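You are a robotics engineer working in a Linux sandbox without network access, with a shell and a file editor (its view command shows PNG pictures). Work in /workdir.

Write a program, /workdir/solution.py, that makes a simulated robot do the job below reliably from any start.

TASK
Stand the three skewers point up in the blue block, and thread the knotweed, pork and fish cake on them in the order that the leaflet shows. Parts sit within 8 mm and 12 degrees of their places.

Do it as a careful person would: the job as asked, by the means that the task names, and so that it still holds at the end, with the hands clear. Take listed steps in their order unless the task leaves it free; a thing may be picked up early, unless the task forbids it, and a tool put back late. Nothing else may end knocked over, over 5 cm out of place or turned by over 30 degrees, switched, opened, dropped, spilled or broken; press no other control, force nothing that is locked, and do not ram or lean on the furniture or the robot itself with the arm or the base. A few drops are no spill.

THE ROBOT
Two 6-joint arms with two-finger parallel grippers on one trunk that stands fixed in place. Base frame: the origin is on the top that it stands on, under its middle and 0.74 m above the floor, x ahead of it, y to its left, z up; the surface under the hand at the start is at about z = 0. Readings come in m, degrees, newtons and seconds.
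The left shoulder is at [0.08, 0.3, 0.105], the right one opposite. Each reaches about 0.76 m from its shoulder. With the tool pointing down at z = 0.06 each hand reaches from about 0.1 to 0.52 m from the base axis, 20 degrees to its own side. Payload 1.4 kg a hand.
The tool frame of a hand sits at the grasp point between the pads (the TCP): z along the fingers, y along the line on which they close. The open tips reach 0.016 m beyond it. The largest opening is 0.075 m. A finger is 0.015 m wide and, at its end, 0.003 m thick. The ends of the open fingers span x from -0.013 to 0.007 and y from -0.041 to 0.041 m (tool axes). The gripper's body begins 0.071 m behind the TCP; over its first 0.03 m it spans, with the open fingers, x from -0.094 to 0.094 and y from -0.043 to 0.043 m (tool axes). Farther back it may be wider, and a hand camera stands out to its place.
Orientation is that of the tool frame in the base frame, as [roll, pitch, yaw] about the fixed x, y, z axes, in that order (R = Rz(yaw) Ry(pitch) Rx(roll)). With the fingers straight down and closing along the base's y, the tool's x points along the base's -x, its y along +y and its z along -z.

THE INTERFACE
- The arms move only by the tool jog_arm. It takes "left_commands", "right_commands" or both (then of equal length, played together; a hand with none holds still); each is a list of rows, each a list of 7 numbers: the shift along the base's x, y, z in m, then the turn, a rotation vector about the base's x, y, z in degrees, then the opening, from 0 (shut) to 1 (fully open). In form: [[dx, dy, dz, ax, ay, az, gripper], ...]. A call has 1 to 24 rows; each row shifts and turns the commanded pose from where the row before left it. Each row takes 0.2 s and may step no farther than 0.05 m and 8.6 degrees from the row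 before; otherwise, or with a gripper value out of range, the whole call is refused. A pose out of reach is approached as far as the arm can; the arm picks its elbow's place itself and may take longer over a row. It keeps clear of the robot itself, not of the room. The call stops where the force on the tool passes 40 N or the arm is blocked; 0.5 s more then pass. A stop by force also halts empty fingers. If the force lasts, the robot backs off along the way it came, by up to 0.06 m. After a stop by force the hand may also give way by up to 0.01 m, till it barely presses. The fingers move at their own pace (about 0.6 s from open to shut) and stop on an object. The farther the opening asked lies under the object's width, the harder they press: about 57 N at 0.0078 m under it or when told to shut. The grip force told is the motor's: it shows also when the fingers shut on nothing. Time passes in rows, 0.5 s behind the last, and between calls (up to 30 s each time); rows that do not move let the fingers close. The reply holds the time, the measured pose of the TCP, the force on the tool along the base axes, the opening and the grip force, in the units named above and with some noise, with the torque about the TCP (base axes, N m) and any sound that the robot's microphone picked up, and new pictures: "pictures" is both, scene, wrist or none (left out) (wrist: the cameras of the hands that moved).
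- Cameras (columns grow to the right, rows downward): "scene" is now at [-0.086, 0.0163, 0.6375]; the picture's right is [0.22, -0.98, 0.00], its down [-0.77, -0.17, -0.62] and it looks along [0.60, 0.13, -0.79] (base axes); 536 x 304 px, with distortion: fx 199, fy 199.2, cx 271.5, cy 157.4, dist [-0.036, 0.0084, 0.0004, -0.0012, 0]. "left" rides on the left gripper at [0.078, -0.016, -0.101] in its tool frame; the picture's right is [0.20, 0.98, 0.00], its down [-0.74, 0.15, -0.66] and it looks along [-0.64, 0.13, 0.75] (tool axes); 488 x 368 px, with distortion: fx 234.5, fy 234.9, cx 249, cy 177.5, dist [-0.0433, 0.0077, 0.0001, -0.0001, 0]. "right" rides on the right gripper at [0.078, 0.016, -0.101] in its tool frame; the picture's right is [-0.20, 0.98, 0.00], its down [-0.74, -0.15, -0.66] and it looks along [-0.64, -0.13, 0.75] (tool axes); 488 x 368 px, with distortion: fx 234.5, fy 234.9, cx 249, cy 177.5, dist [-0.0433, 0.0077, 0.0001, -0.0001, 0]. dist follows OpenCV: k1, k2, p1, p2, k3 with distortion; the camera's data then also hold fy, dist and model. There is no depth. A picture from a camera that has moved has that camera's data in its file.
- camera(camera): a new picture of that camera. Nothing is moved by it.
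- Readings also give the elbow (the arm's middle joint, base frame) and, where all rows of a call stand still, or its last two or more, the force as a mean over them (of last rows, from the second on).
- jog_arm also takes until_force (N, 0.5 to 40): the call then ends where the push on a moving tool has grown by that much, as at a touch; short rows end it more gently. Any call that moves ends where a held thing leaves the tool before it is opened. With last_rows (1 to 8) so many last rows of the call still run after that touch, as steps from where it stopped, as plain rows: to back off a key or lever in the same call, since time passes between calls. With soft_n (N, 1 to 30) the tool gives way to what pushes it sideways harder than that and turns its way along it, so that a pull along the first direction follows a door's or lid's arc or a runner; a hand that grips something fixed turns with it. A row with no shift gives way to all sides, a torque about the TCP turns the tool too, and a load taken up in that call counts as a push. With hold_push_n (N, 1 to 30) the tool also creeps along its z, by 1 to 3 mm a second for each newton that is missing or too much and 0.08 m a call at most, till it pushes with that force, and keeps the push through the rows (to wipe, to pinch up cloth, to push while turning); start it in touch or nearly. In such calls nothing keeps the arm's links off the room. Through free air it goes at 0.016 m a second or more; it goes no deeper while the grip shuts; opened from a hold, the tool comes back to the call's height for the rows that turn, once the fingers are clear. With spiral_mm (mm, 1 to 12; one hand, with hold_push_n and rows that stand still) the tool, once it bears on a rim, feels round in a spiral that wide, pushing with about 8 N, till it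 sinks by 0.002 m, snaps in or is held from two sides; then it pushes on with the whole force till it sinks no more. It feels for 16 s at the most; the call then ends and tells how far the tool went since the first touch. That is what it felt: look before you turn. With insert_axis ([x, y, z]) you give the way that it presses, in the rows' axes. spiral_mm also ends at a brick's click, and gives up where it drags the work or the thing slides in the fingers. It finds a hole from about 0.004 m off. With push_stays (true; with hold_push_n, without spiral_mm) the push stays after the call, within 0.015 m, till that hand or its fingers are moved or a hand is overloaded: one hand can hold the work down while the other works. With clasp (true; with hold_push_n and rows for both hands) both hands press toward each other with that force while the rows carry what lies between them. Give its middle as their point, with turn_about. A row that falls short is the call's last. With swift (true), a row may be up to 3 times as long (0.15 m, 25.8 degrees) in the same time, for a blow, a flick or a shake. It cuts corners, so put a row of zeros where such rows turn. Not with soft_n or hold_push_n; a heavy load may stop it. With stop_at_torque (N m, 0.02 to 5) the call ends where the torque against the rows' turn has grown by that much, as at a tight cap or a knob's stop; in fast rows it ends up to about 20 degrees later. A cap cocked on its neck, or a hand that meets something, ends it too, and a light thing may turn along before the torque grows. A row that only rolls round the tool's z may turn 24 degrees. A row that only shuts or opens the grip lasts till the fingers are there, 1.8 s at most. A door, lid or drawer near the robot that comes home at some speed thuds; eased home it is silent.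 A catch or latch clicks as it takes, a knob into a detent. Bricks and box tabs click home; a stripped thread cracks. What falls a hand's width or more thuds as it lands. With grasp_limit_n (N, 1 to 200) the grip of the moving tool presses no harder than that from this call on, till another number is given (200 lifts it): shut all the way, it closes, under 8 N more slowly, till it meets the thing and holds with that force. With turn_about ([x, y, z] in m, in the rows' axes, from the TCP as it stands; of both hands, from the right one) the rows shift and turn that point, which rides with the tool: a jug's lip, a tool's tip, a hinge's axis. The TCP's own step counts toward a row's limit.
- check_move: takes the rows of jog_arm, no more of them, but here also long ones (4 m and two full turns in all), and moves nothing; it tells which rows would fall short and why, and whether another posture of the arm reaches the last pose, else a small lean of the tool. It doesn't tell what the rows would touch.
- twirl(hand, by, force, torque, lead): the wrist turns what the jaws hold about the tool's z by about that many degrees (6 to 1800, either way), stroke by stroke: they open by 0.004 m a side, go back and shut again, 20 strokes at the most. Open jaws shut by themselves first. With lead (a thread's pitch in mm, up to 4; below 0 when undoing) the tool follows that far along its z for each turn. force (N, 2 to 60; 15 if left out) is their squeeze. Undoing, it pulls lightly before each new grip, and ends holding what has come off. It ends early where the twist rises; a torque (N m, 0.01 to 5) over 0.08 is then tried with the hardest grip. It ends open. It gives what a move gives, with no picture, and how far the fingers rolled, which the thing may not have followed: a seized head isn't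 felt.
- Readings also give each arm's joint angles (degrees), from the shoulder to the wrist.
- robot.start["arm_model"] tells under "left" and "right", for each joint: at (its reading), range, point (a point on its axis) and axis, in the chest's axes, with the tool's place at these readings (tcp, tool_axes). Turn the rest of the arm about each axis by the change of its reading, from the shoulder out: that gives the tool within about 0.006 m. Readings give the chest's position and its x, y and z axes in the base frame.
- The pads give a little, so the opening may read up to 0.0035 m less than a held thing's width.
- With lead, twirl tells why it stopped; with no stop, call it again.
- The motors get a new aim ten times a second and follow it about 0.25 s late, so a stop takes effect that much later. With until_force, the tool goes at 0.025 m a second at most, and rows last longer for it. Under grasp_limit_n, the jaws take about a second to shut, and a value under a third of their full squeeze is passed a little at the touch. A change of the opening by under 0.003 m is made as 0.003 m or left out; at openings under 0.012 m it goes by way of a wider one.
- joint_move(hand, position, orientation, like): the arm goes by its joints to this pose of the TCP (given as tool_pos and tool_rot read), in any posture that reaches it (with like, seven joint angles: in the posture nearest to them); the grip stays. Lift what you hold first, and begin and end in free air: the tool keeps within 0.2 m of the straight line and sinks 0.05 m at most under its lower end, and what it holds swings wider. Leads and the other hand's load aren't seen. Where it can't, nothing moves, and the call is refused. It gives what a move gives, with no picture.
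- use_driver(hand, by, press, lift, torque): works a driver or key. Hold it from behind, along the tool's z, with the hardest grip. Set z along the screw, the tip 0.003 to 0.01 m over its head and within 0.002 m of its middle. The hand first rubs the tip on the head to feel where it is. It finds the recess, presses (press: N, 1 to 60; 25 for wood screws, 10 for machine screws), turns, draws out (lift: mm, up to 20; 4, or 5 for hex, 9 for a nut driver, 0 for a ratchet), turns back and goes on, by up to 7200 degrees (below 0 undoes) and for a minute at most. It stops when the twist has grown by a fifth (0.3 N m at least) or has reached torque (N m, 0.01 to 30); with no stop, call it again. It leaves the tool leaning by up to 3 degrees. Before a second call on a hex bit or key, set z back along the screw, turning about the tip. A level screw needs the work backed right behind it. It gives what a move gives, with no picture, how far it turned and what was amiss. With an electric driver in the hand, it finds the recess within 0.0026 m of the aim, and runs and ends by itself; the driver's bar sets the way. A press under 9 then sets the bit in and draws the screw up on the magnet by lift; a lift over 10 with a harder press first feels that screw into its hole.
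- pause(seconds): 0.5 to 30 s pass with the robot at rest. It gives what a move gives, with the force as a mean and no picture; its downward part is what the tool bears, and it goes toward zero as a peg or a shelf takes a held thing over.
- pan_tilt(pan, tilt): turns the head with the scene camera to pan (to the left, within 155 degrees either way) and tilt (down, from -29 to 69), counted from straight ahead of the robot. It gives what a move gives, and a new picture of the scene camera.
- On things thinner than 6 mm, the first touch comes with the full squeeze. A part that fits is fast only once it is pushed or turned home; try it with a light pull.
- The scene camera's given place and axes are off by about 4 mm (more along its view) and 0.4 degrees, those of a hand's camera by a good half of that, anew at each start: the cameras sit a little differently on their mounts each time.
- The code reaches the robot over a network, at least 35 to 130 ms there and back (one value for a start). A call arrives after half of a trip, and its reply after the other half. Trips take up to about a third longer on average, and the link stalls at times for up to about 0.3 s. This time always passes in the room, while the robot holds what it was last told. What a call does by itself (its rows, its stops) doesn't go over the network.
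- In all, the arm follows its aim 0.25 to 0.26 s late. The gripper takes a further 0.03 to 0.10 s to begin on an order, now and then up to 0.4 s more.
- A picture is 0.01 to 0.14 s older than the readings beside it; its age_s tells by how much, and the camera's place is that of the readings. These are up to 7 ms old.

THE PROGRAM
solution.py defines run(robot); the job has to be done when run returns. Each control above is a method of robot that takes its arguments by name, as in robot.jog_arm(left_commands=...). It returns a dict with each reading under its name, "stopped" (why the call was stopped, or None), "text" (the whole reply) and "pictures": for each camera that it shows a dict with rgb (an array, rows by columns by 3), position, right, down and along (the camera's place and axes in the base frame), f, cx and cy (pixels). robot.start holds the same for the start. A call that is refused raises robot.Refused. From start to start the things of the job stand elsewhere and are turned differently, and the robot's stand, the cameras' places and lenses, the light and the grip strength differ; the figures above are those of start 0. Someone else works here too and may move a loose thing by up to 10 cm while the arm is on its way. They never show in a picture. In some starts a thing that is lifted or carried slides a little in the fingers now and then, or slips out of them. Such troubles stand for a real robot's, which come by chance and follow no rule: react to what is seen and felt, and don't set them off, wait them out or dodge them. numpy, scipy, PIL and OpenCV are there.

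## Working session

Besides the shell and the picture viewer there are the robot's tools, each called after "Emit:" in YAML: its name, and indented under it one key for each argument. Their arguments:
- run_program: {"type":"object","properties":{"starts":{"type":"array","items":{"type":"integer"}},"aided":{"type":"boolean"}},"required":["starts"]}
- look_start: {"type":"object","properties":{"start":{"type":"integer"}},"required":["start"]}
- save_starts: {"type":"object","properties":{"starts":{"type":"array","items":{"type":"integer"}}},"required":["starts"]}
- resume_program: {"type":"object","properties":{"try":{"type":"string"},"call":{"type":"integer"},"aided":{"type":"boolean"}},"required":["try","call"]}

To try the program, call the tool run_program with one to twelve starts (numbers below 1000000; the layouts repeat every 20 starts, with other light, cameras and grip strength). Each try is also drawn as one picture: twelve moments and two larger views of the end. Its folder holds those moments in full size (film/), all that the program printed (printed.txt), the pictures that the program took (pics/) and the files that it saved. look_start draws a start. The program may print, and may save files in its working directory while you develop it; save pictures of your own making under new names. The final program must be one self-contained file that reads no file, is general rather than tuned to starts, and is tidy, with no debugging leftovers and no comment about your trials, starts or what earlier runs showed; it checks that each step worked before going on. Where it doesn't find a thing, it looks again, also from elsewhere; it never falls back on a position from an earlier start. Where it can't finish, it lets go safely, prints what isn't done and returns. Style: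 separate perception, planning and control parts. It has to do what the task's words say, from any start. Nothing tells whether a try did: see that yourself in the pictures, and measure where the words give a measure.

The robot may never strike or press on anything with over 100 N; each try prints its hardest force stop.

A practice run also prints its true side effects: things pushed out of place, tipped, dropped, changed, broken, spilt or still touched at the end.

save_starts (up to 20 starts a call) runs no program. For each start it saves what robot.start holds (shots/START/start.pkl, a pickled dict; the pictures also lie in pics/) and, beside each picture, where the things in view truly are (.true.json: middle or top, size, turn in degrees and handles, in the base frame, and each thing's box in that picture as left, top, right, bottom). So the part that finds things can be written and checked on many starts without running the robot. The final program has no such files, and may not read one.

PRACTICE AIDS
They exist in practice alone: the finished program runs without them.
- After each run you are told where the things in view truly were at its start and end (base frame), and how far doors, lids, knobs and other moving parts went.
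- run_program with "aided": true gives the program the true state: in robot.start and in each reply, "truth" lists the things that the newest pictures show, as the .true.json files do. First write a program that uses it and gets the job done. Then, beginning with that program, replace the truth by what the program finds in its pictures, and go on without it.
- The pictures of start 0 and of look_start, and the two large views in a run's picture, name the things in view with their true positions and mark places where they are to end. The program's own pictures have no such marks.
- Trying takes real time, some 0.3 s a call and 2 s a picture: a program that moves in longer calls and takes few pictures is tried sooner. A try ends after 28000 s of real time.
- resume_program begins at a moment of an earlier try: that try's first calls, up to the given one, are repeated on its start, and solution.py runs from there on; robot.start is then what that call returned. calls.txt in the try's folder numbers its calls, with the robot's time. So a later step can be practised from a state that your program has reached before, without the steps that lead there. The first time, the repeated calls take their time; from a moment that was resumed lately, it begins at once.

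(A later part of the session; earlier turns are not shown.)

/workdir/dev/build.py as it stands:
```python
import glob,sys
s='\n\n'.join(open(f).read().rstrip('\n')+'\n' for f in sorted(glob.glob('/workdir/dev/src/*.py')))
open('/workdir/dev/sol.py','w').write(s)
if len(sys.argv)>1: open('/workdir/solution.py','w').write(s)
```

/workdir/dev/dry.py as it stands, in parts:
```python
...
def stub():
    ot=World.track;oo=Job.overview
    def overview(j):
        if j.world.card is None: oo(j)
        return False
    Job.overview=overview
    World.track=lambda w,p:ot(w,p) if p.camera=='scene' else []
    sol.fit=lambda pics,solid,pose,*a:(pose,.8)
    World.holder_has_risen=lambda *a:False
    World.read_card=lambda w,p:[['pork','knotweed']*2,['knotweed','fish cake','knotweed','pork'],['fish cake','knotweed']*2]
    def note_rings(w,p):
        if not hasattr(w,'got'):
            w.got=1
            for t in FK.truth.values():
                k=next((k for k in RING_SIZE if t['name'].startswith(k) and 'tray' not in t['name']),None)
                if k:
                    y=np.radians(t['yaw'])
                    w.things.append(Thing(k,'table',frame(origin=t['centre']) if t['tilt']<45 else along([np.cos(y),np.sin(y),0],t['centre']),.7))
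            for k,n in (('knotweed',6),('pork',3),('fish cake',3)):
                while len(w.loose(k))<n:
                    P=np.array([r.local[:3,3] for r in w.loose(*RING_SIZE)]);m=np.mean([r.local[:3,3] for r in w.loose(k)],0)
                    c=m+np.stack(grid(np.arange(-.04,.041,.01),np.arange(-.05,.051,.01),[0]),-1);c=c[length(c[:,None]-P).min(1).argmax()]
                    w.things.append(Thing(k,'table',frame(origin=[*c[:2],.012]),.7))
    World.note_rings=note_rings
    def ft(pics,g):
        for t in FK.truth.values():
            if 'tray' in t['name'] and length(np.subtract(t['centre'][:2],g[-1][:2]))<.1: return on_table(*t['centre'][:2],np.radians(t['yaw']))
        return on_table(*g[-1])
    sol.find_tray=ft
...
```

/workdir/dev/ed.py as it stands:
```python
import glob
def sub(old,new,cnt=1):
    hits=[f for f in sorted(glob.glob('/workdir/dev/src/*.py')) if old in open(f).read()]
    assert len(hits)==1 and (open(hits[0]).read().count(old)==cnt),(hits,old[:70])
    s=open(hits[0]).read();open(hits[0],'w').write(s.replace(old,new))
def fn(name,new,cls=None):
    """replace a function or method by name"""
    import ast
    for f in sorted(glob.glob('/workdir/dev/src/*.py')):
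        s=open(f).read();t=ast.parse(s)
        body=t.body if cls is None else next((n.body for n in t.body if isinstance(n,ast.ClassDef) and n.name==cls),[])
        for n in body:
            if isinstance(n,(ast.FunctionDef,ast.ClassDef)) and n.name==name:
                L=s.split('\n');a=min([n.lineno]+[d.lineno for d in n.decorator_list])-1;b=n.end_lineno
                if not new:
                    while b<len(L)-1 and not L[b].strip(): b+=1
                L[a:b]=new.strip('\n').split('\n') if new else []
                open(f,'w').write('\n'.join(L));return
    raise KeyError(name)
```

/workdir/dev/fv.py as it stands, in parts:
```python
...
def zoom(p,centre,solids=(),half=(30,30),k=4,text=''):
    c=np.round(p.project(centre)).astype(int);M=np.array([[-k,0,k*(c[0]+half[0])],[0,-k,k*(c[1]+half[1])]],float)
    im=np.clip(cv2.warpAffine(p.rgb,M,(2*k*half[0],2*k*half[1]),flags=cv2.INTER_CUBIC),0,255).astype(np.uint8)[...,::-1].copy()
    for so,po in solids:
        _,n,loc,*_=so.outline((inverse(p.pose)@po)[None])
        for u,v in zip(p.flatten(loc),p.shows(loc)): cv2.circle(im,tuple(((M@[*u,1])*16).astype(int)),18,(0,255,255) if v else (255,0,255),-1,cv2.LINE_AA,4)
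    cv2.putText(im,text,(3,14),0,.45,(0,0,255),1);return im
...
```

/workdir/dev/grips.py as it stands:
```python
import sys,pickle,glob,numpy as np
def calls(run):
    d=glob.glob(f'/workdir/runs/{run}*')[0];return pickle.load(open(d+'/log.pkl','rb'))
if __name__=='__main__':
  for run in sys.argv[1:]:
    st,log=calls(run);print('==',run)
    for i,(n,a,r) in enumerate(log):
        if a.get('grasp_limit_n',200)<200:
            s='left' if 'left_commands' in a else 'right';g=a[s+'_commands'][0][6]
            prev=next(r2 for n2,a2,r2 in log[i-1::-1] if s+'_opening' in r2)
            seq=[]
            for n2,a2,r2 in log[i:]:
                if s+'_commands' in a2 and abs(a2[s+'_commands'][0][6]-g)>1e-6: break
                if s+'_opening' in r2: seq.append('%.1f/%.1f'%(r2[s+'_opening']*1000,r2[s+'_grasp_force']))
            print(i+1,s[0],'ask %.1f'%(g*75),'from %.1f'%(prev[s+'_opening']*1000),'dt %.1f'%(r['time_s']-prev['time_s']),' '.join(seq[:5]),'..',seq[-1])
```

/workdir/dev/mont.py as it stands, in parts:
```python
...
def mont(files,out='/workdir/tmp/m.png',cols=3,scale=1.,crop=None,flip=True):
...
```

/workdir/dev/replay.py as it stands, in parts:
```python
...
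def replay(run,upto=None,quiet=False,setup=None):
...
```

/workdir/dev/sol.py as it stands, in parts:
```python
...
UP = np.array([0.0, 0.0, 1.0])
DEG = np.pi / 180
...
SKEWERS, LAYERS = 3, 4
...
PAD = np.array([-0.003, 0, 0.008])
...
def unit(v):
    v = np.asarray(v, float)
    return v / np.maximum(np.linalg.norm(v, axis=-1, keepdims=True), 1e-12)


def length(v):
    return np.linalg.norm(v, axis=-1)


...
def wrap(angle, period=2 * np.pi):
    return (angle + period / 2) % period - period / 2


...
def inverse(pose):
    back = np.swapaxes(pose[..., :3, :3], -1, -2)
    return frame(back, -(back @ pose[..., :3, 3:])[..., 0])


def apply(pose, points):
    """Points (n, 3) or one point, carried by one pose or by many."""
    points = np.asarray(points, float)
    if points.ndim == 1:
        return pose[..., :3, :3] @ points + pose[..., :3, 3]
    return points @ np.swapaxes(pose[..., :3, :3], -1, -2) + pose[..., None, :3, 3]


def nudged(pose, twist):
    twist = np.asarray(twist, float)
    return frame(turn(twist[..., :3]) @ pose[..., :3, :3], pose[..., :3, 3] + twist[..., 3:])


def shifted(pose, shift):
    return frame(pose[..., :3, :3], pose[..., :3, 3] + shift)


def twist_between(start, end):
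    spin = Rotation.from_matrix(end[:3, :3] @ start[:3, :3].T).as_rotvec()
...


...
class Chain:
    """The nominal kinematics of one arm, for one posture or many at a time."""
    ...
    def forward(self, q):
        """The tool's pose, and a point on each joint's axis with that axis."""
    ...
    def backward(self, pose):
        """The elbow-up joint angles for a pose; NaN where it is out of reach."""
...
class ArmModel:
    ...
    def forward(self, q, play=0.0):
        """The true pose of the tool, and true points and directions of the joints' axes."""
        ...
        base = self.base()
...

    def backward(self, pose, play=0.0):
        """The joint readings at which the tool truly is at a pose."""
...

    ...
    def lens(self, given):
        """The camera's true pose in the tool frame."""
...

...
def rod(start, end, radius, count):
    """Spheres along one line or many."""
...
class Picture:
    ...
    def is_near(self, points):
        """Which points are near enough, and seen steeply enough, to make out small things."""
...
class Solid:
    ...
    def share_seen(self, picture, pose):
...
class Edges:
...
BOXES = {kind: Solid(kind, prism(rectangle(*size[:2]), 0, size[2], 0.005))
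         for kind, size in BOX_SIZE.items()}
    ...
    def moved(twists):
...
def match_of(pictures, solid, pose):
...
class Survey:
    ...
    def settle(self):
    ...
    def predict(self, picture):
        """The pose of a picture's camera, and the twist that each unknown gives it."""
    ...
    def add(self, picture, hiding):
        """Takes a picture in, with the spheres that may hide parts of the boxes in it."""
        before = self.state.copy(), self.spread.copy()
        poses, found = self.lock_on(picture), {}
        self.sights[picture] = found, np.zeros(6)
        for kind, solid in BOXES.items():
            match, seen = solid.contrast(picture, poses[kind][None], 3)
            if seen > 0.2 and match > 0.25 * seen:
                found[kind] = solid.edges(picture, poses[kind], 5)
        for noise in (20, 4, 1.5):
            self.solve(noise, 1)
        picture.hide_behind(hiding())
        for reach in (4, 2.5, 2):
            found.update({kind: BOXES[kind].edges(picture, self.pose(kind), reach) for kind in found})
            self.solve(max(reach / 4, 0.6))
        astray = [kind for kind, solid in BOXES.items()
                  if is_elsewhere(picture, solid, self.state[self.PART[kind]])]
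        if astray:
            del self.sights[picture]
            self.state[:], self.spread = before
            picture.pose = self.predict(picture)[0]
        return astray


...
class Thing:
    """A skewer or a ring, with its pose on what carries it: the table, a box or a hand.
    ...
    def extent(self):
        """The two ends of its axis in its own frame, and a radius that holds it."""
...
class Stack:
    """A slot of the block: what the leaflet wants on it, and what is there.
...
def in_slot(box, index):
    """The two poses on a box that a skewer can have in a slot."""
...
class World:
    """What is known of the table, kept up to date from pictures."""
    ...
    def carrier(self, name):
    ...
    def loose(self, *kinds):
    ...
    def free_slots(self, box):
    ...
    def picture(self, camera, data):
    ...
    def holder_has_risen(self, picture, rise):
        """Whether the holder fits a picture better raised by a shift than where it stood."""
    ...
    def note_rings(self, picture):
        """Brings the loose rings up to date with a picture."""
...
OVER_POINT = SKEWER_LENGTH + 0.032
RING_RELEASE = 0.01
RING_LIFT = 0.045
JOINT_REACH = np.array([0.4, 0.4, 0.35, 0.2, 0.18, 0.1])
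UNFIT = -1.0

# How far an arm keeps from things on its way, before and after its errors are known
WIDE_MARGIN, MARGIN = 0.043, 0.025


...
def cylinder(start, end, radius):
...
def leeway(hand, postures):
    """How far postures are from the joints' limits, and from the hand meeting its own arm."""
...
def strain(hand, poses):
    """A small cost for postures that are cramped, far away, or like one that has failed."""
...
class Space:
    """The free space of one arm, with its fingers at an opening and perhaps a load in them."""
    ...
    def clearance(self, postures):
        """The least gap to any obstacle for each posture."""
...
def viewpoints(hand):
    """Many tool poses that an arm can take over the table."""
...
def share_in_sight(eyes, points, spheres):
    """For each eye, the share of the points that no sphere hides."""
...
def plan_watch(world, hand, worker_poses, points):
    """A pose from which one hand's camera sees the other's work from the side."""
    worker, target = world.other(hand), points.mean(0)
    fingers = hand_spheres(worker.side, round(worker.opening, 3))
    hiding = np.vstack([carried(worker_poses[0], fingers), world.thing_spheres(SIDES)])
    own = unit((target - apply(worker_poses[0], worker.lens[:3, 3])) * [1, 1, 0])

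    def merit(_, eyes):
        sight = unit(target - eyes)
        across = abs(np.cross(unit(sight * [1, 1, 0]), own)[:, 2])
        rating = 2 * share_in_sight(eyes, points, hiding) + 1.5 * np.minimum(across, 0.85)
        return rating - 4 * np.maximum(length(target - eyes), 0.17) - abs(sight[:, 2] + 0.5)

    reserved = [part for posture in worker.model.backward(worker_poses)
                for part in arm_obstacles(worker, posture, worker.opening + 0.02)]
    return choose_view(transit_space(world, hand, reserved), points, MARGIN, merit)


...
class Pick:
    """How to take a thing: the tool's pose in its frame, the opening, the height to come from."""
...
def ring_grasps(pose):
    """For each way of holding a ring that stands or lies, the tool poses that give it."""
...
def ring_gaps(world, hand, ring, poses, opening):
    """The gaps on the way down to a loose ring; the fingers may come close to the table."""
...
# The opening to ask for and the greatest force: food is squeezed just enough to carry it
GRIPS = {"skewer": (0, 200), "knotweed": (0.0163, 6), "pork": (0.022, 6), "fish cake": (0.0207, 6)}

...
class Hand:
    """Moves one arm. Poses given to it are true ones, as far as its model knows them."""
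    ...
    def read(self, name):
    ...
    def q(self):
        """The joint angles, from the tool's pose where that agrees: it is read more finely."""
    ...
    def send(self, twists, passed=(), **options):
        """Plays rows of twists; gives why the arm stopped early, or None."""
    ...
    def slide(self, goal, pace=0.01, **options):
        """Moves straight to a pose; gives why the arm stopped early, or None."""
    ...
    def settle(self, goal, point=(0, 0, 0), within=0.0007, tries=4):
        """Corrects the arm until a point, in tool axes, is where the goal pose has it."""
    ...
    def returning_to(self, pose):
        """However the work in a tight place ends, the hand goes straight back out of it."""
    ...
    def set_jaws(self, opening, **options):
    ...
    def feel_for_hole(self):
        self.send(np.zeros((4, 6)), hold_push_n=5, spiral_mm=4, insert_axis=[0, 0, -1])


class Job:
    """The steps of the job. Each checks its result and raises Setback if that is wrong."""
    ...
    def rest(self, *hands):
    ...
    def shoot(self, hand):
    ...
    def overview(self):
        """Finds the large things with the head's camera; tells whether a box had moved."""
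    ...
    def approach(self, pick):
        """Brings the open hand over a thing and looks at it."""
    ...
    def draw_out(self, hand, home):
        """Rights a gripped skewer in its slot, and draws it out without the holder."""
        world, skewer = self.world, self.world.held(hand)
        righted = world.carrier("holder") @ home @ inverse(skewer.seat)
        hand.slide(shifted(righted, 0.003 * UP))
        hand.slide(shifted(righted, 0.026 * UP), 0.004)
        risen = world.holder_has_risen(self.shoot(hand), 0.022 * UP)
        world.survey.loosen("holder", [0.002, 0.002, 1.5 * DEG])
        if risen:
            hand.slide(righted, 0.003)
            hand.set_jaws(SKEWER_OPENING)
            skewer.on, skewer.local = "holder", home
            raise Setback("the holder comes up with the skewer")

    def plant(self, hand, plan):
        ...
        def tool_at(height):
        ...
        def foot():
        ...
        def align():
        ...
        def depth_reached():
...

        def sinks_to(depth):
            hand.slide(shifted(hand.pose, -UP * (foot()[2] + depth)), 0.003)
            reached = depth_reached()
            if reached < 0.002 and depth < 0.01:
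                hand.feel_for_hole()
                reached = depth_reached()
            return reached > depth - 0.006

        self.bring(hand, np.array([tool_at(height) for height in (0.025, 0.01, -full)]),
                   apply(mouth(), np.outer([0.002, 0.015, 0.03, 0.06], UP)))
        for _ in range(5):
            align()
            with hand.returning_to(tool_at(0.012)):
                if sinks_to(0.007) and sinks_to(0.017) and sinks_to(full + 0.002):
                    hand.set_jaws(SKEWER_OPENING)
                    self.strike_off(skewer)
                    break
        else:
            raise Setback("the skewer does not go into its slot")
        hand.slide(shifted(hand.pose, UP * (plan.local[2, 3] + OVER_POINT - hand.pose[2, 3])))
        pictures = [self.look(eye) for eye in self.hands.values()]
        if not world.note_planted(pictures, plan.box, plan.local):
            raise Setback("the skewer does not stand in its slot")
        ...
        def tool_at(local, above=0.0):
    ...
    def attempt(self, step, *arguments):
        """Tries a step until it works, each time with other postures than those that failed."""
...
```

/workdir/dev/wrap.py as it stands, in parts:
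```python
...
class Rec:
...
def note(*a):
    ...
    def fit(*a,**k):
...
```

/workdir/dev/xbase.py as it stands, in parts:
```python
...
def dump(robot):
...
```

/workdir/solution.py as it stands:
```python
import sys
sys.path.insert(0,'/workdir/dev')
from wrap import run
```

View /workdir/tmp/m.png

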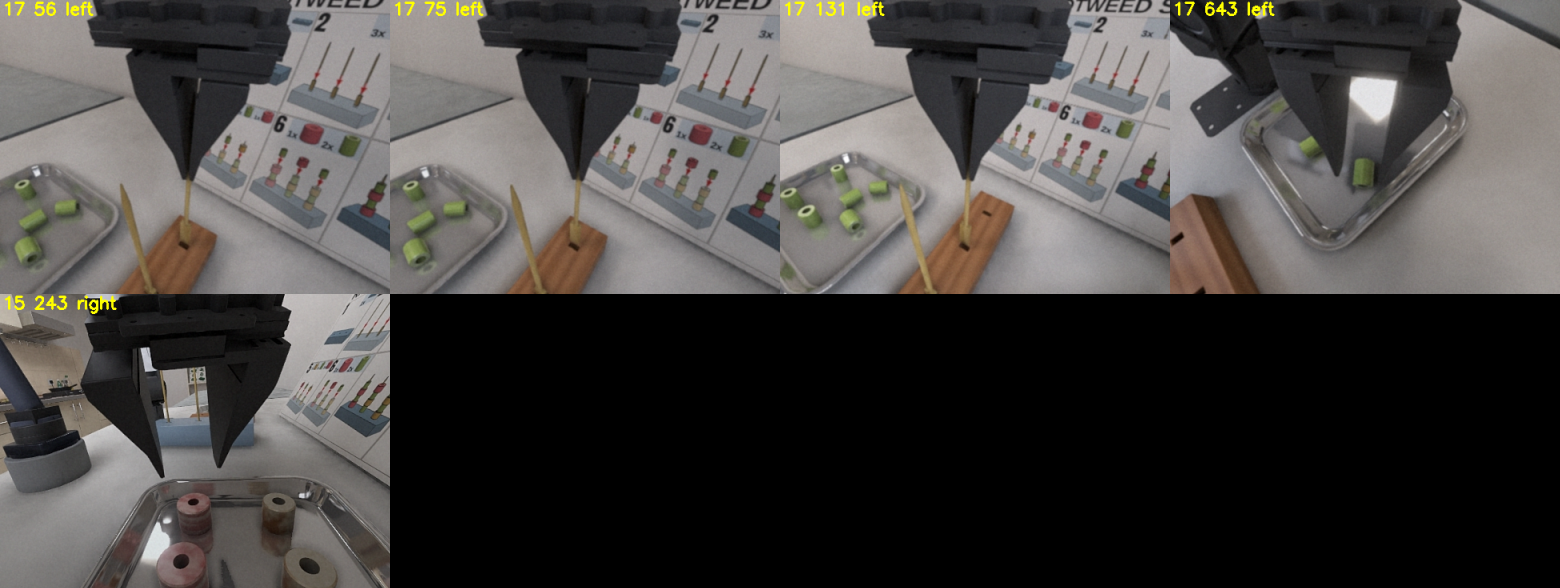

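```bash
cd /workdir && cat > /tmp/a.py <<'E'
import sys;sys.path.insert(0,'/workdir/dev')
from grips import *
from sol import *
np.set_printoptions(precision=0,suppress=True)
st,log=calls('014_start17')
class L: readings=st
h=Hand(L,'right')
for i in (346,347):
    r=log[i-1][2];q=np.radians(r['right_joint angles'])[Chain.JOINTS]
    tool,pts,_=h.model.chain.forward(q)
    print(i,'leeway',leeway(h,q[None])*1000,'pts',pts*1000,'cam',apply(tool,(0.084,0.016,-0.107))*1000,'body',apply(tool,[(-.095,y,z) for y in(-.047,.047) for z in (-.06,-.095)])*1000)
    print(r['right_opening'],np.array(r['right_elbow'])*1000)
T=tool
for row in np.array(log[347][1]['right_commands']):
    T=nudged(T,np.r_[np.radians(row[3:6]),row[:3]]);q=h.model.chain.backward(T);print(np.degrees(q),leeway(h,q[None])*1000)
E
python3 /tmp/a.py; cat dev/xbase.py | head -60; ls tmp/*.pkl runs/013_start17
```

```text
346 leeway [58.] pts [[  60. -300.   64.]
 [  68. -282.  105.]
 [  10. -408.  330.]
 [ 115. -183.  284.]
 [ 133. -144.  212.]
 [ 142. -190.  188.]] cam [ 202. -280.  263.] body [[ 199. -147.  119.]
 [ 173. -137.  141.]
 [ 146. -221.   94.]
 [ 120. -210.  116.]]
0.075 [  10. -408.  330.]
347 leeway [59.] pts [[  60. -300.   64.]
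 [  61. -280.  105.]
 [  58. -397.  342.]
 [  64. -163.  248.]
 [  65. -121.  175.]
 [  91. -161.  151.]] cam [ 191. -186.  232.] body [[ 114. -110.   69.]
 [  87. -110.   92.]
 [ 109. -204.   64.]
 [  82. -204.   87.]]
0.075 [  57. -397.  342.]
[ 91. -25. 153.  50. 137. -90.] [58.]
[ 93. -25. 154.  49. 136. -91.] [56.]
[ 94. -25. 154.  48. 135. -92.] [56.]
import os,pickle,time,sys
sys.path.insert(0,'/workdir/dev')
from kin import *
np.set_printoptions(precision=4,suppress=True,linewidth=200)
LOG=[]
class Arm:
    def __init__(s,robot,side):
        s.robot=robot;s.side=side;s.upd(robot.start);s.g=1.;s.k=Kin(robot.start,side)
    def upd(s,r):
        s.r=r;s.p=np.array(r[s.side+'_tool_pos']);s.R=rpy(r[s.side+'_tool_rot']);s.q=np.array(r[s.side+'_joint angles'])
    def go(s,p,R,g=None,pictures=None,hold=0,step=0.03,**kw):
        if g is not None: s.g=g
        p=np.array(p,float)
        d=p-s.p;w=np.degrees(logr(R@s.R.T))
        n=int(max(1,np.ceil(np.linalg.norm(d)/step),np.ceil(np.linalg.norm(w)/8)))
        rows=[[*(d/n),*(w/n),s.g]]*n+[[0,0,0,0,0,0,s.g]]*hold
        while len(rows)>24:
            s.robot.jog_arm(**{s.side+'_commands':[[float(x) for x in q] for q in rows[:20]]});rows=rows[20:]
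        if pictures: kw['pictures']=pictures
        r=s.robot.jog_arm(**{s.side+'_commands':[[float(x) for x in q] for q in rows]},**kw)
        s.upd(r);LOG.append(r)
        print(s.side,'t',r['time_s'],'err',(s.p-p)*1000,np.degrees(logr(s.R@R.T)),r['stopped'],r[s.side+'_wrist_force'],s.q,r[s.side+'_opening'])
        return r
def snap(robot,c):
    r=robot.camera(camera=c);LOG.append(r);return r
def dump(robot):
    pickle.dump([robot.start]+LOG,open('log.pkl','wb'))

def hand_pts(w=0.075):
    P=[]
    for sg in(-1,1):
        for z,x0,t in((.016,-.008,.003),(0,-.022,.006),(-.02,-.04,.012),(-.04,-.065,.02),(-.055,-.095,.025),(-.08,-.095,.025)):
            for x in np.linspace(x0,.006,5):
                P+=[[x,sg*w/2,z],[x,sg*(w/2+t),z]]
    P+=[[x,y,z] for x in np.linspace(-.095,0,5) for y in np.linspace(-.045,.045,5) for z in(-.06,-.1)]
    P+=[[x,0,-.105] for x in np.linspace(0,.1,8)]+[[.085+a,b,-.105+c] for a in(-.018,.018) for b in(-.03,0,.03) for c in(-.018,.018)]
    P+=[[-.135,y,z] for y in(-.03,.03) for z in(-.13,-.2)]
    return np.array(P)
def clearance(p,R,T,w=0.075):
    X=hand_pts(w)@R.T+p;d=[X[:,2].min()-0.025]
    for t in T:
        c=np.array(t['centre'])
        if t['name']=='bamboo skewer':
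            d.append(np.hypot(np.linalg.norm(X[:,:2]-c[:2],axis=1),np.maximum(X[:,2]-.158,0)).min()-.01)
        if 'block' in t['name']:
            q=np.abs((X-c)@rotv([0,0,np.radians(t['yaw'])]))-np.array(t['size'])/2
            d.append(np.linalg.norm(np.maximum(q,0),axis=1).min())
    d.append((0.41+0.4*X[:,2]-X[:,0]).min())
    return min(d)
def path_clear(p0,R0,p1,R1,T,w=0.075):
    w_=logr(R1@R0.T)
    return min(clearance(p0+(p1-p0)*t,rotv(w_*t)@R0,T,w) for t in np.linspace(0,1,15))
tmp/held0.pkl
tmp/held1.pkl
tmp/held4.pkl
tmp/held5.pkl
tmp/held6.pkl
tmp/held7.pkl
tmp/rings0.pkl
tmp/rings1.pkl
tmp/rings4.pkl
tmp/rings5.pkl
tmp/rings6.pkl
tmp/rings7.pkl
tmp/views0.pkl
tmp/views12.pkl
tmp/views14.pkl
tmp/views3.pkl

runs/013_start17:
calls.txt
film
film.png
out.pkl
pics
printed.txt
solution.py
```

```bash
cd /workdir && cat runs/013_start17/solution.py | head -50; python3 -c "
import pickle;o=pickle.load(open('runs/013_start17/out.pkl','rb'));print(type(o),len(o));print(str(o[0])[:600]);print(str(o[-1])[:900])"; cat > /tmp/rise.py <<'E'
import sys;sys.path.insert(0,'/workdir/dev')
from replay import *
def setup(wrap,sol):
    def f(self,picture,rise):
        from sol import fit,BOXES,DEG,shifted
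        r=[fit([picture],BOXES['holder'],pose,pose,doubt,(6,4,3,2)) for pose,doubt in ((self.carrier("holder"),[0,0,DEG,.002,.002,0]),(shifted(self.carrier("holder"),rise),[2*DEG]*3+[.002]*3))]
        print('stays %.2f risen %.2f'%(r[0][1],r[1][1]),'seen',BOXES['holder'].share_seen(picture,r[0][0]),(r[0][0]-self.carrier('holder'))[:3,3]*1000,(r[1][0]-self.carrier('holder'))[:3,3]*1000, 'raw %.2f'%sol.match_of([picture],BOXES['holder'],self.carrier('holder')))
        sys.path.insert(0,'/workdir/dev');import fv,cv2
        ims.append(fv.zoom(picture,r[0][0][:3,3],[(BOXES['holder'],r[0][0])],(90,70),2));ims.append(fv.zoom(picture,r[0][0][:3,3],[(BOXES['holder'],r[1][0])],(90,70),2))
        return r[1][1]>r[0][1]+.05
    sol.World.holder_has_risen=f
ims=[]
replay('014_start17',135,True,setup)
from mont import mont;mont(ims,'/workdir/tmp/m.png',4,1)
E
python3 /tmp/rise.py
```

```text
import sys
sys.path.insert(0,'/workdir/dev')
from x4 import run
<class 'tuple'> 2
{'stopped': None, 'text': 'time_s: 0.0\nleft_tool_pos: [0.3972, 0.2981, 0.122]\nleft_tool_rot: [179.8, -1.4, -179.9]\nleft_wrist_force: [0.1, -0.5, 0.1]\nleft_ft_torque: [0.01, -0.01, 0.0]\nleft_opening: 0.075\nleft_grasp_force: 0.0\nleft_joint angles: [0.4, 25.9, 0.0, 73.6, 81.9, 90.2, 0.5]\nleft_elbow: [0.1949, 0.299, 0.3421]\nright_tool_pos: [0.3987, -0.2972, 0.127]\nright_tool_rot: [179.7, -1.1, -179.1]\nright_wrist_force: [-0.1, -0.7, 0.6]\nright_ft_torque: [0.03, 0.0, 0.02]\nright_opening: 0.075\nright_grasp_force: 0.0\nright_joint angles: [0.4, 26.2, 0.0, 72.0, 82.9, 89.7, -0.5]\nright_
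[(0.012, 0, -25, 0, array([[-0.86670645, -0.2923717 , -0.40415185,  0.25213486],
       [-0.26497875,  0.95630476, -0.12356162,  0.35262691],
       [ 0.42261826,  0.        , -0.90630779,  0.012     ],
       [ 0.        ,  0.        ,  0.        ,  1.        ]]), "left hand would fall short: row 19, 20, 21, 22, 23, 24 (row 19: the arm would meet the robot's body; short by 0.004 m and 0.0 degrees; no clear posture reaches the last pose from here; it does with the tool turned by [6.0, 13.0, -4.0] degrees about the base axes)"), (0.012, 0, -10, 0, array([[-0.94177634, -0.2923717 , -0.16606058,  0.25213486],
       [-0.28792992,  0.95630476, -0.05076981,  0.35262691],
       [ 0.17364818,  0.        , -0.98480775,  0.012     ],
       [ 0.        ,  0.        ,  0.        ,  1.        ]]), "left hand would fall short: row 13, 14, 15, 16, 17, 18, 19, 20, 21, 22, 23, 24 (row 13: the arm woul
stays 0.25 risen 0.35 seen 0.453784989932489 [1.  1.3 0. ] [-0.3 -7.  18.2] raw 0.55
stays 0.50 risen 0.21 seen 0.4538139176301074 [ 0.4 -0.1  0. ] [-0.2 -0.1 22.5] raw 0.53
stays 0.35 risen 0.19 seen 0.6648052386943847 [-0.3  1.   0. ] [-0.7 -1.7 17.8] raw 0.44
end
```

View /workdir/tmp/m.png

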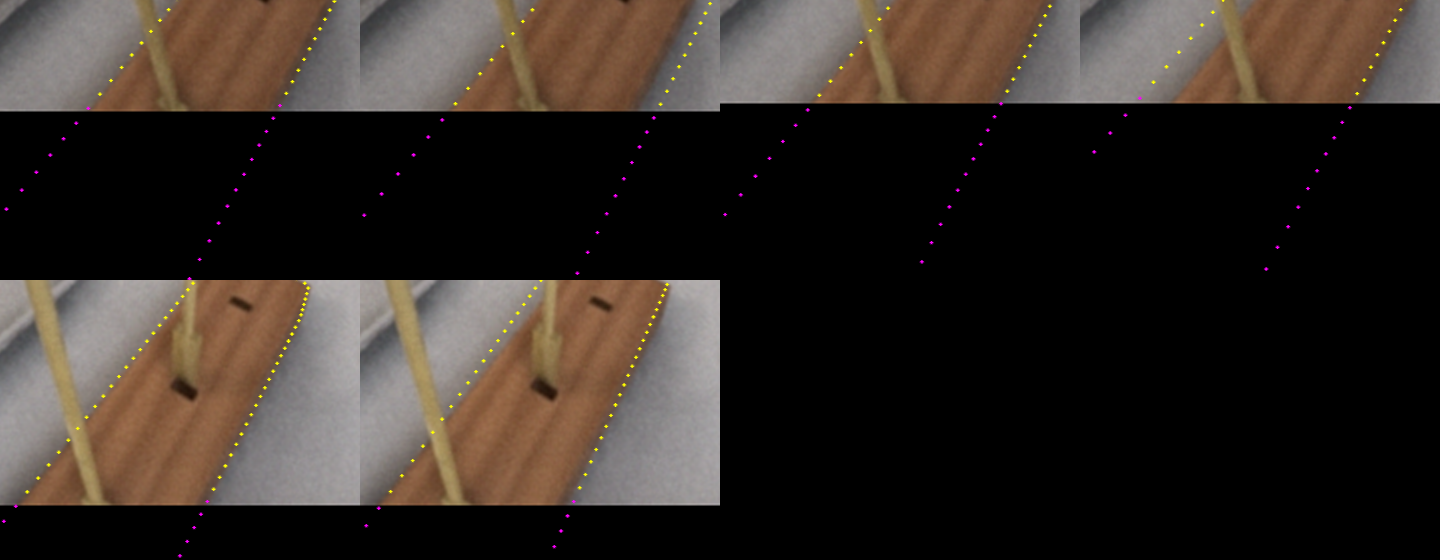

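```bash
cd /workdir && cat > /tmp/e2.py <<'E'
import sys; sys.path.insert(0,'/workdir/dev')
from ed import *
# alarms only from good views
sub('''        if astray:
            del self.sights[picture]
            self.state[:], self.spread = before
            picture.pose = self.predict(picture)[0]
        return astray''','''        if astray:
            del self.sights[picture]
            self.state[:], self.spread = before
            picture.pose = self.predict(picture)[0]
        return [kind for kind in astray if picture.is_near(self.pose(kind)[:3, 3])
                and BOXES[kind].share_seen(picture, self.pose(kind)) > 0.5]''')
sub('''        """Takes a picture in, with the spheres that may hide parts of the boxes in it."""''',
'''        """Takes a picture in, given what may hide the boxes; names those that have clearly moved."""''')
fn('holder_has_risen','''
    def holder_match(self, picture):
        """How well the holder fits a picture, standing about where it stood."""
        pose = self.carrier("holder")
        return max(match_of([picture], BOXES["holder"], pose),
                   fit([picture], BOXES["holder"], pose, pose, [0, 0, DEG, 0.0015, 0.0015, 0])[1])
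''','World')
sub('''        hand.slide(shifted(righted, 0.003 * UP))
        hand.slide(shifted(righted, 0.026 * UP), 0.004)
        risen = world.holder_has_risen(self.shoot(hand), 0.022 * UP)
''','''        hand.slide(shifted(righted, 0.003 * UP))
        before = world.holder_match(self.shoot(hand))
        hand.slide(shifted(righted, 0.026 * UP), 0.004)
        risen = world.holder_match(self.shoot(hand)) < 0.55 * before
''')
# watcher avoids other skewers
sub('''    own = unit((target - apply(worker_poses[0], worker.lens[:3, 3])) * [1, 1, 0])
''','''    own = unit((target - apply(worker_poses[0], worker.lens[:3, 3])) * [1, 1, 0])
    shafts = np.vstack([rod(*apply(world.pose(thing), thing.extent()[0]), 0.012, 14)
                        for thing in world.things if thing.kind == "skewer"])
    shafts = shafts[length(shafts[:, :2] - target[:2]) > 0.03]
''')
sub('''        rating = 2 * share_in_sight(eyes, points, hiding) + 1.5 * np.minimum(across, 0.85)
''','''        rating = 2 * share_in_sight(eyes, points, np.vstack([hiding, shafts]))
        rating += share_in_sight(2 * target - eyes, points, shafts) + 1.5 * np.minimum(across, 0.85)
''')
sub('''    """A pose from which one hand's camera sees the other's work from the side."""''',
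'''    """A pose from which one hand's camera sees the other's work from the side.

    No other skewer should show before or behind the work.
    """''')
sub('''        def sinks_to(depth):
            hand.slide(shifted(hand.pose, -UP * (foot()[2] + depth)), 0.003)
            reached = depth_reached()
            if reached < 0.002 and depth < 0.01:
                hand.feel_for_hole()
                reached = depth_reached()
            return reached > depth - 0.006
''','''        def sink():
            depth = -foot()[2]
            for stage in STAGES:
                if depth < stage - 0.003:
                    hand.slide(shifted(hand.pose, UP * (depth - stage)), 0.003)
                    depth = depth_reached()
                if depth < stage - 0.007:
                    break
            if depth < CAUGHT and length(foot()[:2]) < 0.0018:
                hand.feel_for_hole()
                depth = depth_reached()
            return depth
''')
sub('''        for _ in range(5):
            align()
            with hand.returning_to(tool_at(0.012)):
                if sinks_to(0.007) and sinks_to(0.017) and sinks_to(full + 0.002):
''','''        for _ in range(6):
            align()
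            with hand.returning_to(tool_at(0.012)):
                if sink() >= CAUGHT:
''')
sub('''            for stage in STAGES:''','''            for stage in STAGES(full):''')
sub('''RING_RELEASE = 0.01
''','''RING_RELEASE = 0.01
CAUGHT = 0.006


def STAGES(full):
    return (0.008, 0.017, full + 0.001)

''')
sub('''hold_push_n=5, spiral_mm=4''','''hold_push_n=4, spiral_mm=3''')
sub('''GRIPS = {"skewer": (0, 200), "knotweed": (0.0163, 6), "pork": (0.022, 6), "fish cake": (0.0207, 6)}''',
'''GRIPS = {"skewer": (0, 200), "knotweed": (0, 7), "pork": (0.022, 200), "fish cake": (0, 4)}''')
E
python3 /tmp/e2.py && sed -i "s/hook(World,'holder_has_risen'.*/hook(World,'holder_match',lambda r,w,p:note('  holder m %.2f'%r))/" dev/wrap.py && sed -i "s/World.holder_has_risen=lambda \*a:False/World.holder_match=lambda *a:.5/" dev/dry.py && python3 dev/build.py && cat dev/x4.py
cat > dev/x5.py <<'E'
"""pork grips, early release of skewers, guard near the post"""
import wrap,sol,pickle
from sol import *
import wrap
from wrap import note
def post(self):
    out=[];rnd=np.random.default_rng(int(self.link.readings['left_tool_pos'][2]*1e4))
    for hand in self.hands.values():
        P=viewpoints(hand);q=hand.model.chain.backward(P)
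        g=Space(hand,[cylinder((0,0,0),(0,0,.7),.065)],.075);idx=rnd.permutation(len(P))[:6000];P,q=P[idx],q[idx]
        ok=(leeway(hand,q)>.03)&(P[:,2,3]>.08);P,q=P[ok],q[ok];c=g.clearance(q);q=q[(c<0)&(c>-.02)][:20]
        for goal in q:
            qs=np.linspace(hand.q,goal,8).tolist();qs=np.array(qs[:5]+np.linspace(qs[5],goal,20).tolist())
            T=hand.model.chain.forward(qs)[0];tw=[twist_between(a,b) for a,b in zip(T,T[1:])]
            try: r=self.link.robot.check_move(**{hand.side+'_commands':[[*map(float,t[3:]),*map(float,np.degrees(t[:3])),1.] for t in tw]});out.append((hand.side,qs,r['text']))
            except Exception as e: note('refused',e)
    pickle.dump(out,open('post.pkl','wb'))
def carry_out(self):
    world,hands=self.world,self.hands.values()
    post(self)
    self.overview()
    world.things=[Thing("skewer","holder",in_slot("holder",i)[0]) for i in range(SKEWERS)]
    self.attempt(self.take_stock)
    for hand in hands: self.attempt(self.calibrate,hand,5)
    world.stacks=[Stack(['pork']*4) for _ in range(3)]
    self.attempt(self.scan_trays)
    hand=self.hands['right'];self.rest(self.hands['left'])
    for ring,ask in zip(sorted(world.loose('pork'),key=lambda r:-r.local[1,3]),(.023,.022,.021)):
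        out=[]
        for k in range(4):
            try:
                poses=dict(ring_grasps(ring.local))[30];g=ring_gaps(world,hand,ring,poses,.039)
                best=np.argsort(-(np.minimum(g,.004)-strain(hand,poses)))[2*k]
                pick=Pick(0,hand,ring,inverse(ring.local)@poses[best],.039,RING_LIFT);pl=ring.local
                world.note_rings(self.approach(pick));goal=shifted(poses[best],(ring.local-pl)[:3,3])
                hand.slide(shifted(goal,.03*UP));hand.slide(goal,.008);hand.settle(goal,PAD,.001,2)
                if k%2: hand.set_jaws(.030)
                hand.jaws=ask;st=hand.send(np.zeros((2,6)));a=(hand.opening*1000,hand.read('grasp_force'))
                st2=hand.slide(shifted(goal,.04*UP),.007);b=(hand.opening*1000,hand.read('grasp_force'))
                out.append('%.1f/%.1f%s>%.1f/%.1f%s'%(*a,'!'*bool(st),*b,'!'*bool(st2)))
                hand.slide(shifted(goal,.001*UP),.007);hand.set_jaws(.039);hand.slide(shifted(goal,.045*UP))
            except Setback as e: out.append(str(e))
        print('pork y %.0f ask %.0f'%(ring.local[1,3]*1000,ask*1000),*out)
    sol.STAGES=lambda full:(.007,);sol.CAUGHT=.003
    while world.free_slots("block"): self.attempt(self.stand_skewer)
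    self.rest(*hands);self.overview()
Job.carry_out=carry_out
run=wrap.run
E
printf "import sys\nsys.path.insert(0,'/workdir/dev')\nfrom x5 import run\n" > solution.py
```

```text
import sys,pickle
sys.path.insert(0,'/workdir/dev')
from sol import *
def run(robot):
    link=Link(robot);h=Hand(link,'left');out=[]
    b=17*DEG;rad=np.array([np.cos(b),np.sin(b),0]);base=np.array([.08,.3,0]);tang=np.cross(UP,rad)
    h.slide(tool_pose(np.array([.3,.36,.1]),b,10*DEG),.02)
    for z,az,ti,le in itertools.product((.012,.057),(0,30,-30,60,-60,90,-90,110,-110),(-25,-10,0,10,25),(0,12,24)):
        if le and abs(az)<50: continue
        T=nudged(tool_pose(base+.18*rad+UP*z,b+az*DEG,ti*DEG),np.r_[tang*le*DEG,0,0,0])
        tw=twist_between(h.reading,T)
        rows=[[*map(float,tw[3:]),*map(float,np.degrees(tw[:3])),.4]]+[[*map(float,-.005*rad),0,0,0,.4]]*23
        try: r=robot.check_move(left_commands=rows)['text']
        except robot.Refused as e: r='REF '+str(e)
        out.append((z,az,ti,le,T,r))
    pickle.dump((robot.start,out),open('out.pkl','wb'))
    for o in out[:3]: print(o[:4],o[5][:500])
```

```bash
cd /workdir; cat solution.py; ls; ls dev dev/src; wc -l dev/src/*; cat dev/x5.py
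```

```text
import sys
sys.path.insert(0,'/workdir/dev')
from x5 import run
dev
pics
runs
shots
solution.py
start0
tmp
dev:
__pycache__
a1.py
a2.py
boxfit.py
build.py
cam.py
dry.py
ed.py
full.py
fv.py
grips.py
ins.py
jumps.py
kin.py
load.py
mont.py
mv.py
pv.py
replay.py
sol.py
src
t_col.py
t_held.py
t_leaf.py
t_rings.py
t_rings2.py
t_scene.py
t_survey.py
tr.py
v1.py
v2.py
v3.py
wrap.py
x1.py
x2.py
x3.py
x4.py
x5.py
xbase.py

dev/src:
00_head.py
05_body.py
10_vision.py
20_world.py
30_plan.py
40_hand.py
50_job.py
   277 dev/src/00_head.py
    46 dev/src/05_body.py
   605 dev/src/10_vision.py
   307 dev/src/20_world.py
   529 dev/src/30_plan.py
   126 dev/src/40_hand.py
   492 dev/src/50_job.py
  2382 total
"""pork grips, early release of skewers, guard near the post"""
import wrap,sol,pickle
from sol import *
import wrap
from wrap import note
def post(self):
    out=[];rnd=np.random.default_rng(int(self.link.readings['left_tool_pos'][2]*1e4))
    for hand in self.hands.values():
        P=viewpoints(hand);q=hand.model.chain.backward(P)
        g=Space(hand,[cylinder((0,0,0),(0,0,.7),.065)],.075);idx=rnd.permutation(len(P))[:6000];P,q=P[idx],q[idx]
        ok=(leeway(hand,q)>.03)&(P[:,2,3]>.08);P,q=P[ok],q[ok];c=g.clearance(q);q=q[(c<0)&(c>-.02)][:20]
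        for goal in q:
            qs=np.linspace(hand.q,goal,8).tolist();qs=np.array(qs[:5]+np.linspace(qs[5],goal,20).tolist())
            T=hand.model.chain.forward(qs)[0];tw=[twist_between(a,b) for a,b in zip(T,T[1:])]
            try: r=self.link.robot.check_move(**{hand.side+'_commands':[[*map(float,t[3:]),*map(float,np.degrees(t[:3])),1.] for t in tw]});out.append((hand.side,qs,r['text']))
            except Exception as e: note('refused',e)
    pickle.dump(out,open('post.pkl','wb'))
def carry_out(self):
    world,hands=self.world,self.hands.values()
    post(self)
    self.overview()
    world.things=[Thing("skewer","holder",in_slot("holder",i)[0]) for i in range(SKEWERS)]
    self.attempt(self.take_stock)
    for hand in hands: self.attempt(self.calibrate,hand,5)
    world.stacks=[Stack(['pork']*4) for _ in range(3)]
    self.attempt(self.scan_trays)
    hand=self.hands['right'];self.rest(self.hands['left'])
    for ring,ask in zip(sorted(world.loose('pork'),key=lambda r:-r.local[1,3]),(.023,.022,.021)):
        out=[]
        for k in range(4):
            try:
                poses=dict(ring_grasps(ring.local))[30];g=ring_gaps(world,hand,ring,poses,.039)
                best=np.argsort(-(np.minimum(g,.004)-strain(hand,poses)))[2*k]
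                pick=Pick(0,hand,ring,inverse(ring.local)@poses[best],.039,RING_LIFT);pl=ring.local
                world.note_rings(self.approach(pick));goal=shifted(poses[best],(ring.local-pl)[:3,3])
                hand.slide(shifted(goal,.03*UP));hand.slide(goal,.008);hand.settle(goal,PAD,.001,2)
                if k%2: hand.set_jaws(.030)
                hand.jaws=ask;st=hand.send(np.zeros((2,6)));a=(hand.opening*1000,hand.read('grasp_force'))
                st2=hand.slide(shifted(goal,.04*UP),.007);b=(hand.opening*1000,hand.read('grasp_force'))
                out.append('%.1f/%.1f%s>%.1f/%.1f%s'%(*a,'!'*bool(st),*b,'!'*bool(st2)))
                hand.slide(shifted(goal,.001*UP),.007);hand.set_jaws(.039);hand.slide(shifted(goal,.045*UP))
            except Setback as e: out.append(str(e))
        print('pork y %.0f ask %.0f'%(ring.local[1,3]*1000,ask*1000),*out)
    sol.STAGES=lambda full:(.007,);sol.CAUGHT=.003
    while world.free_slots("block"): self.attempt(self.stand_skewer)
    self.rest(*hands);self.overview()
Job.carry_out=carry_out
run=wrap.run
```

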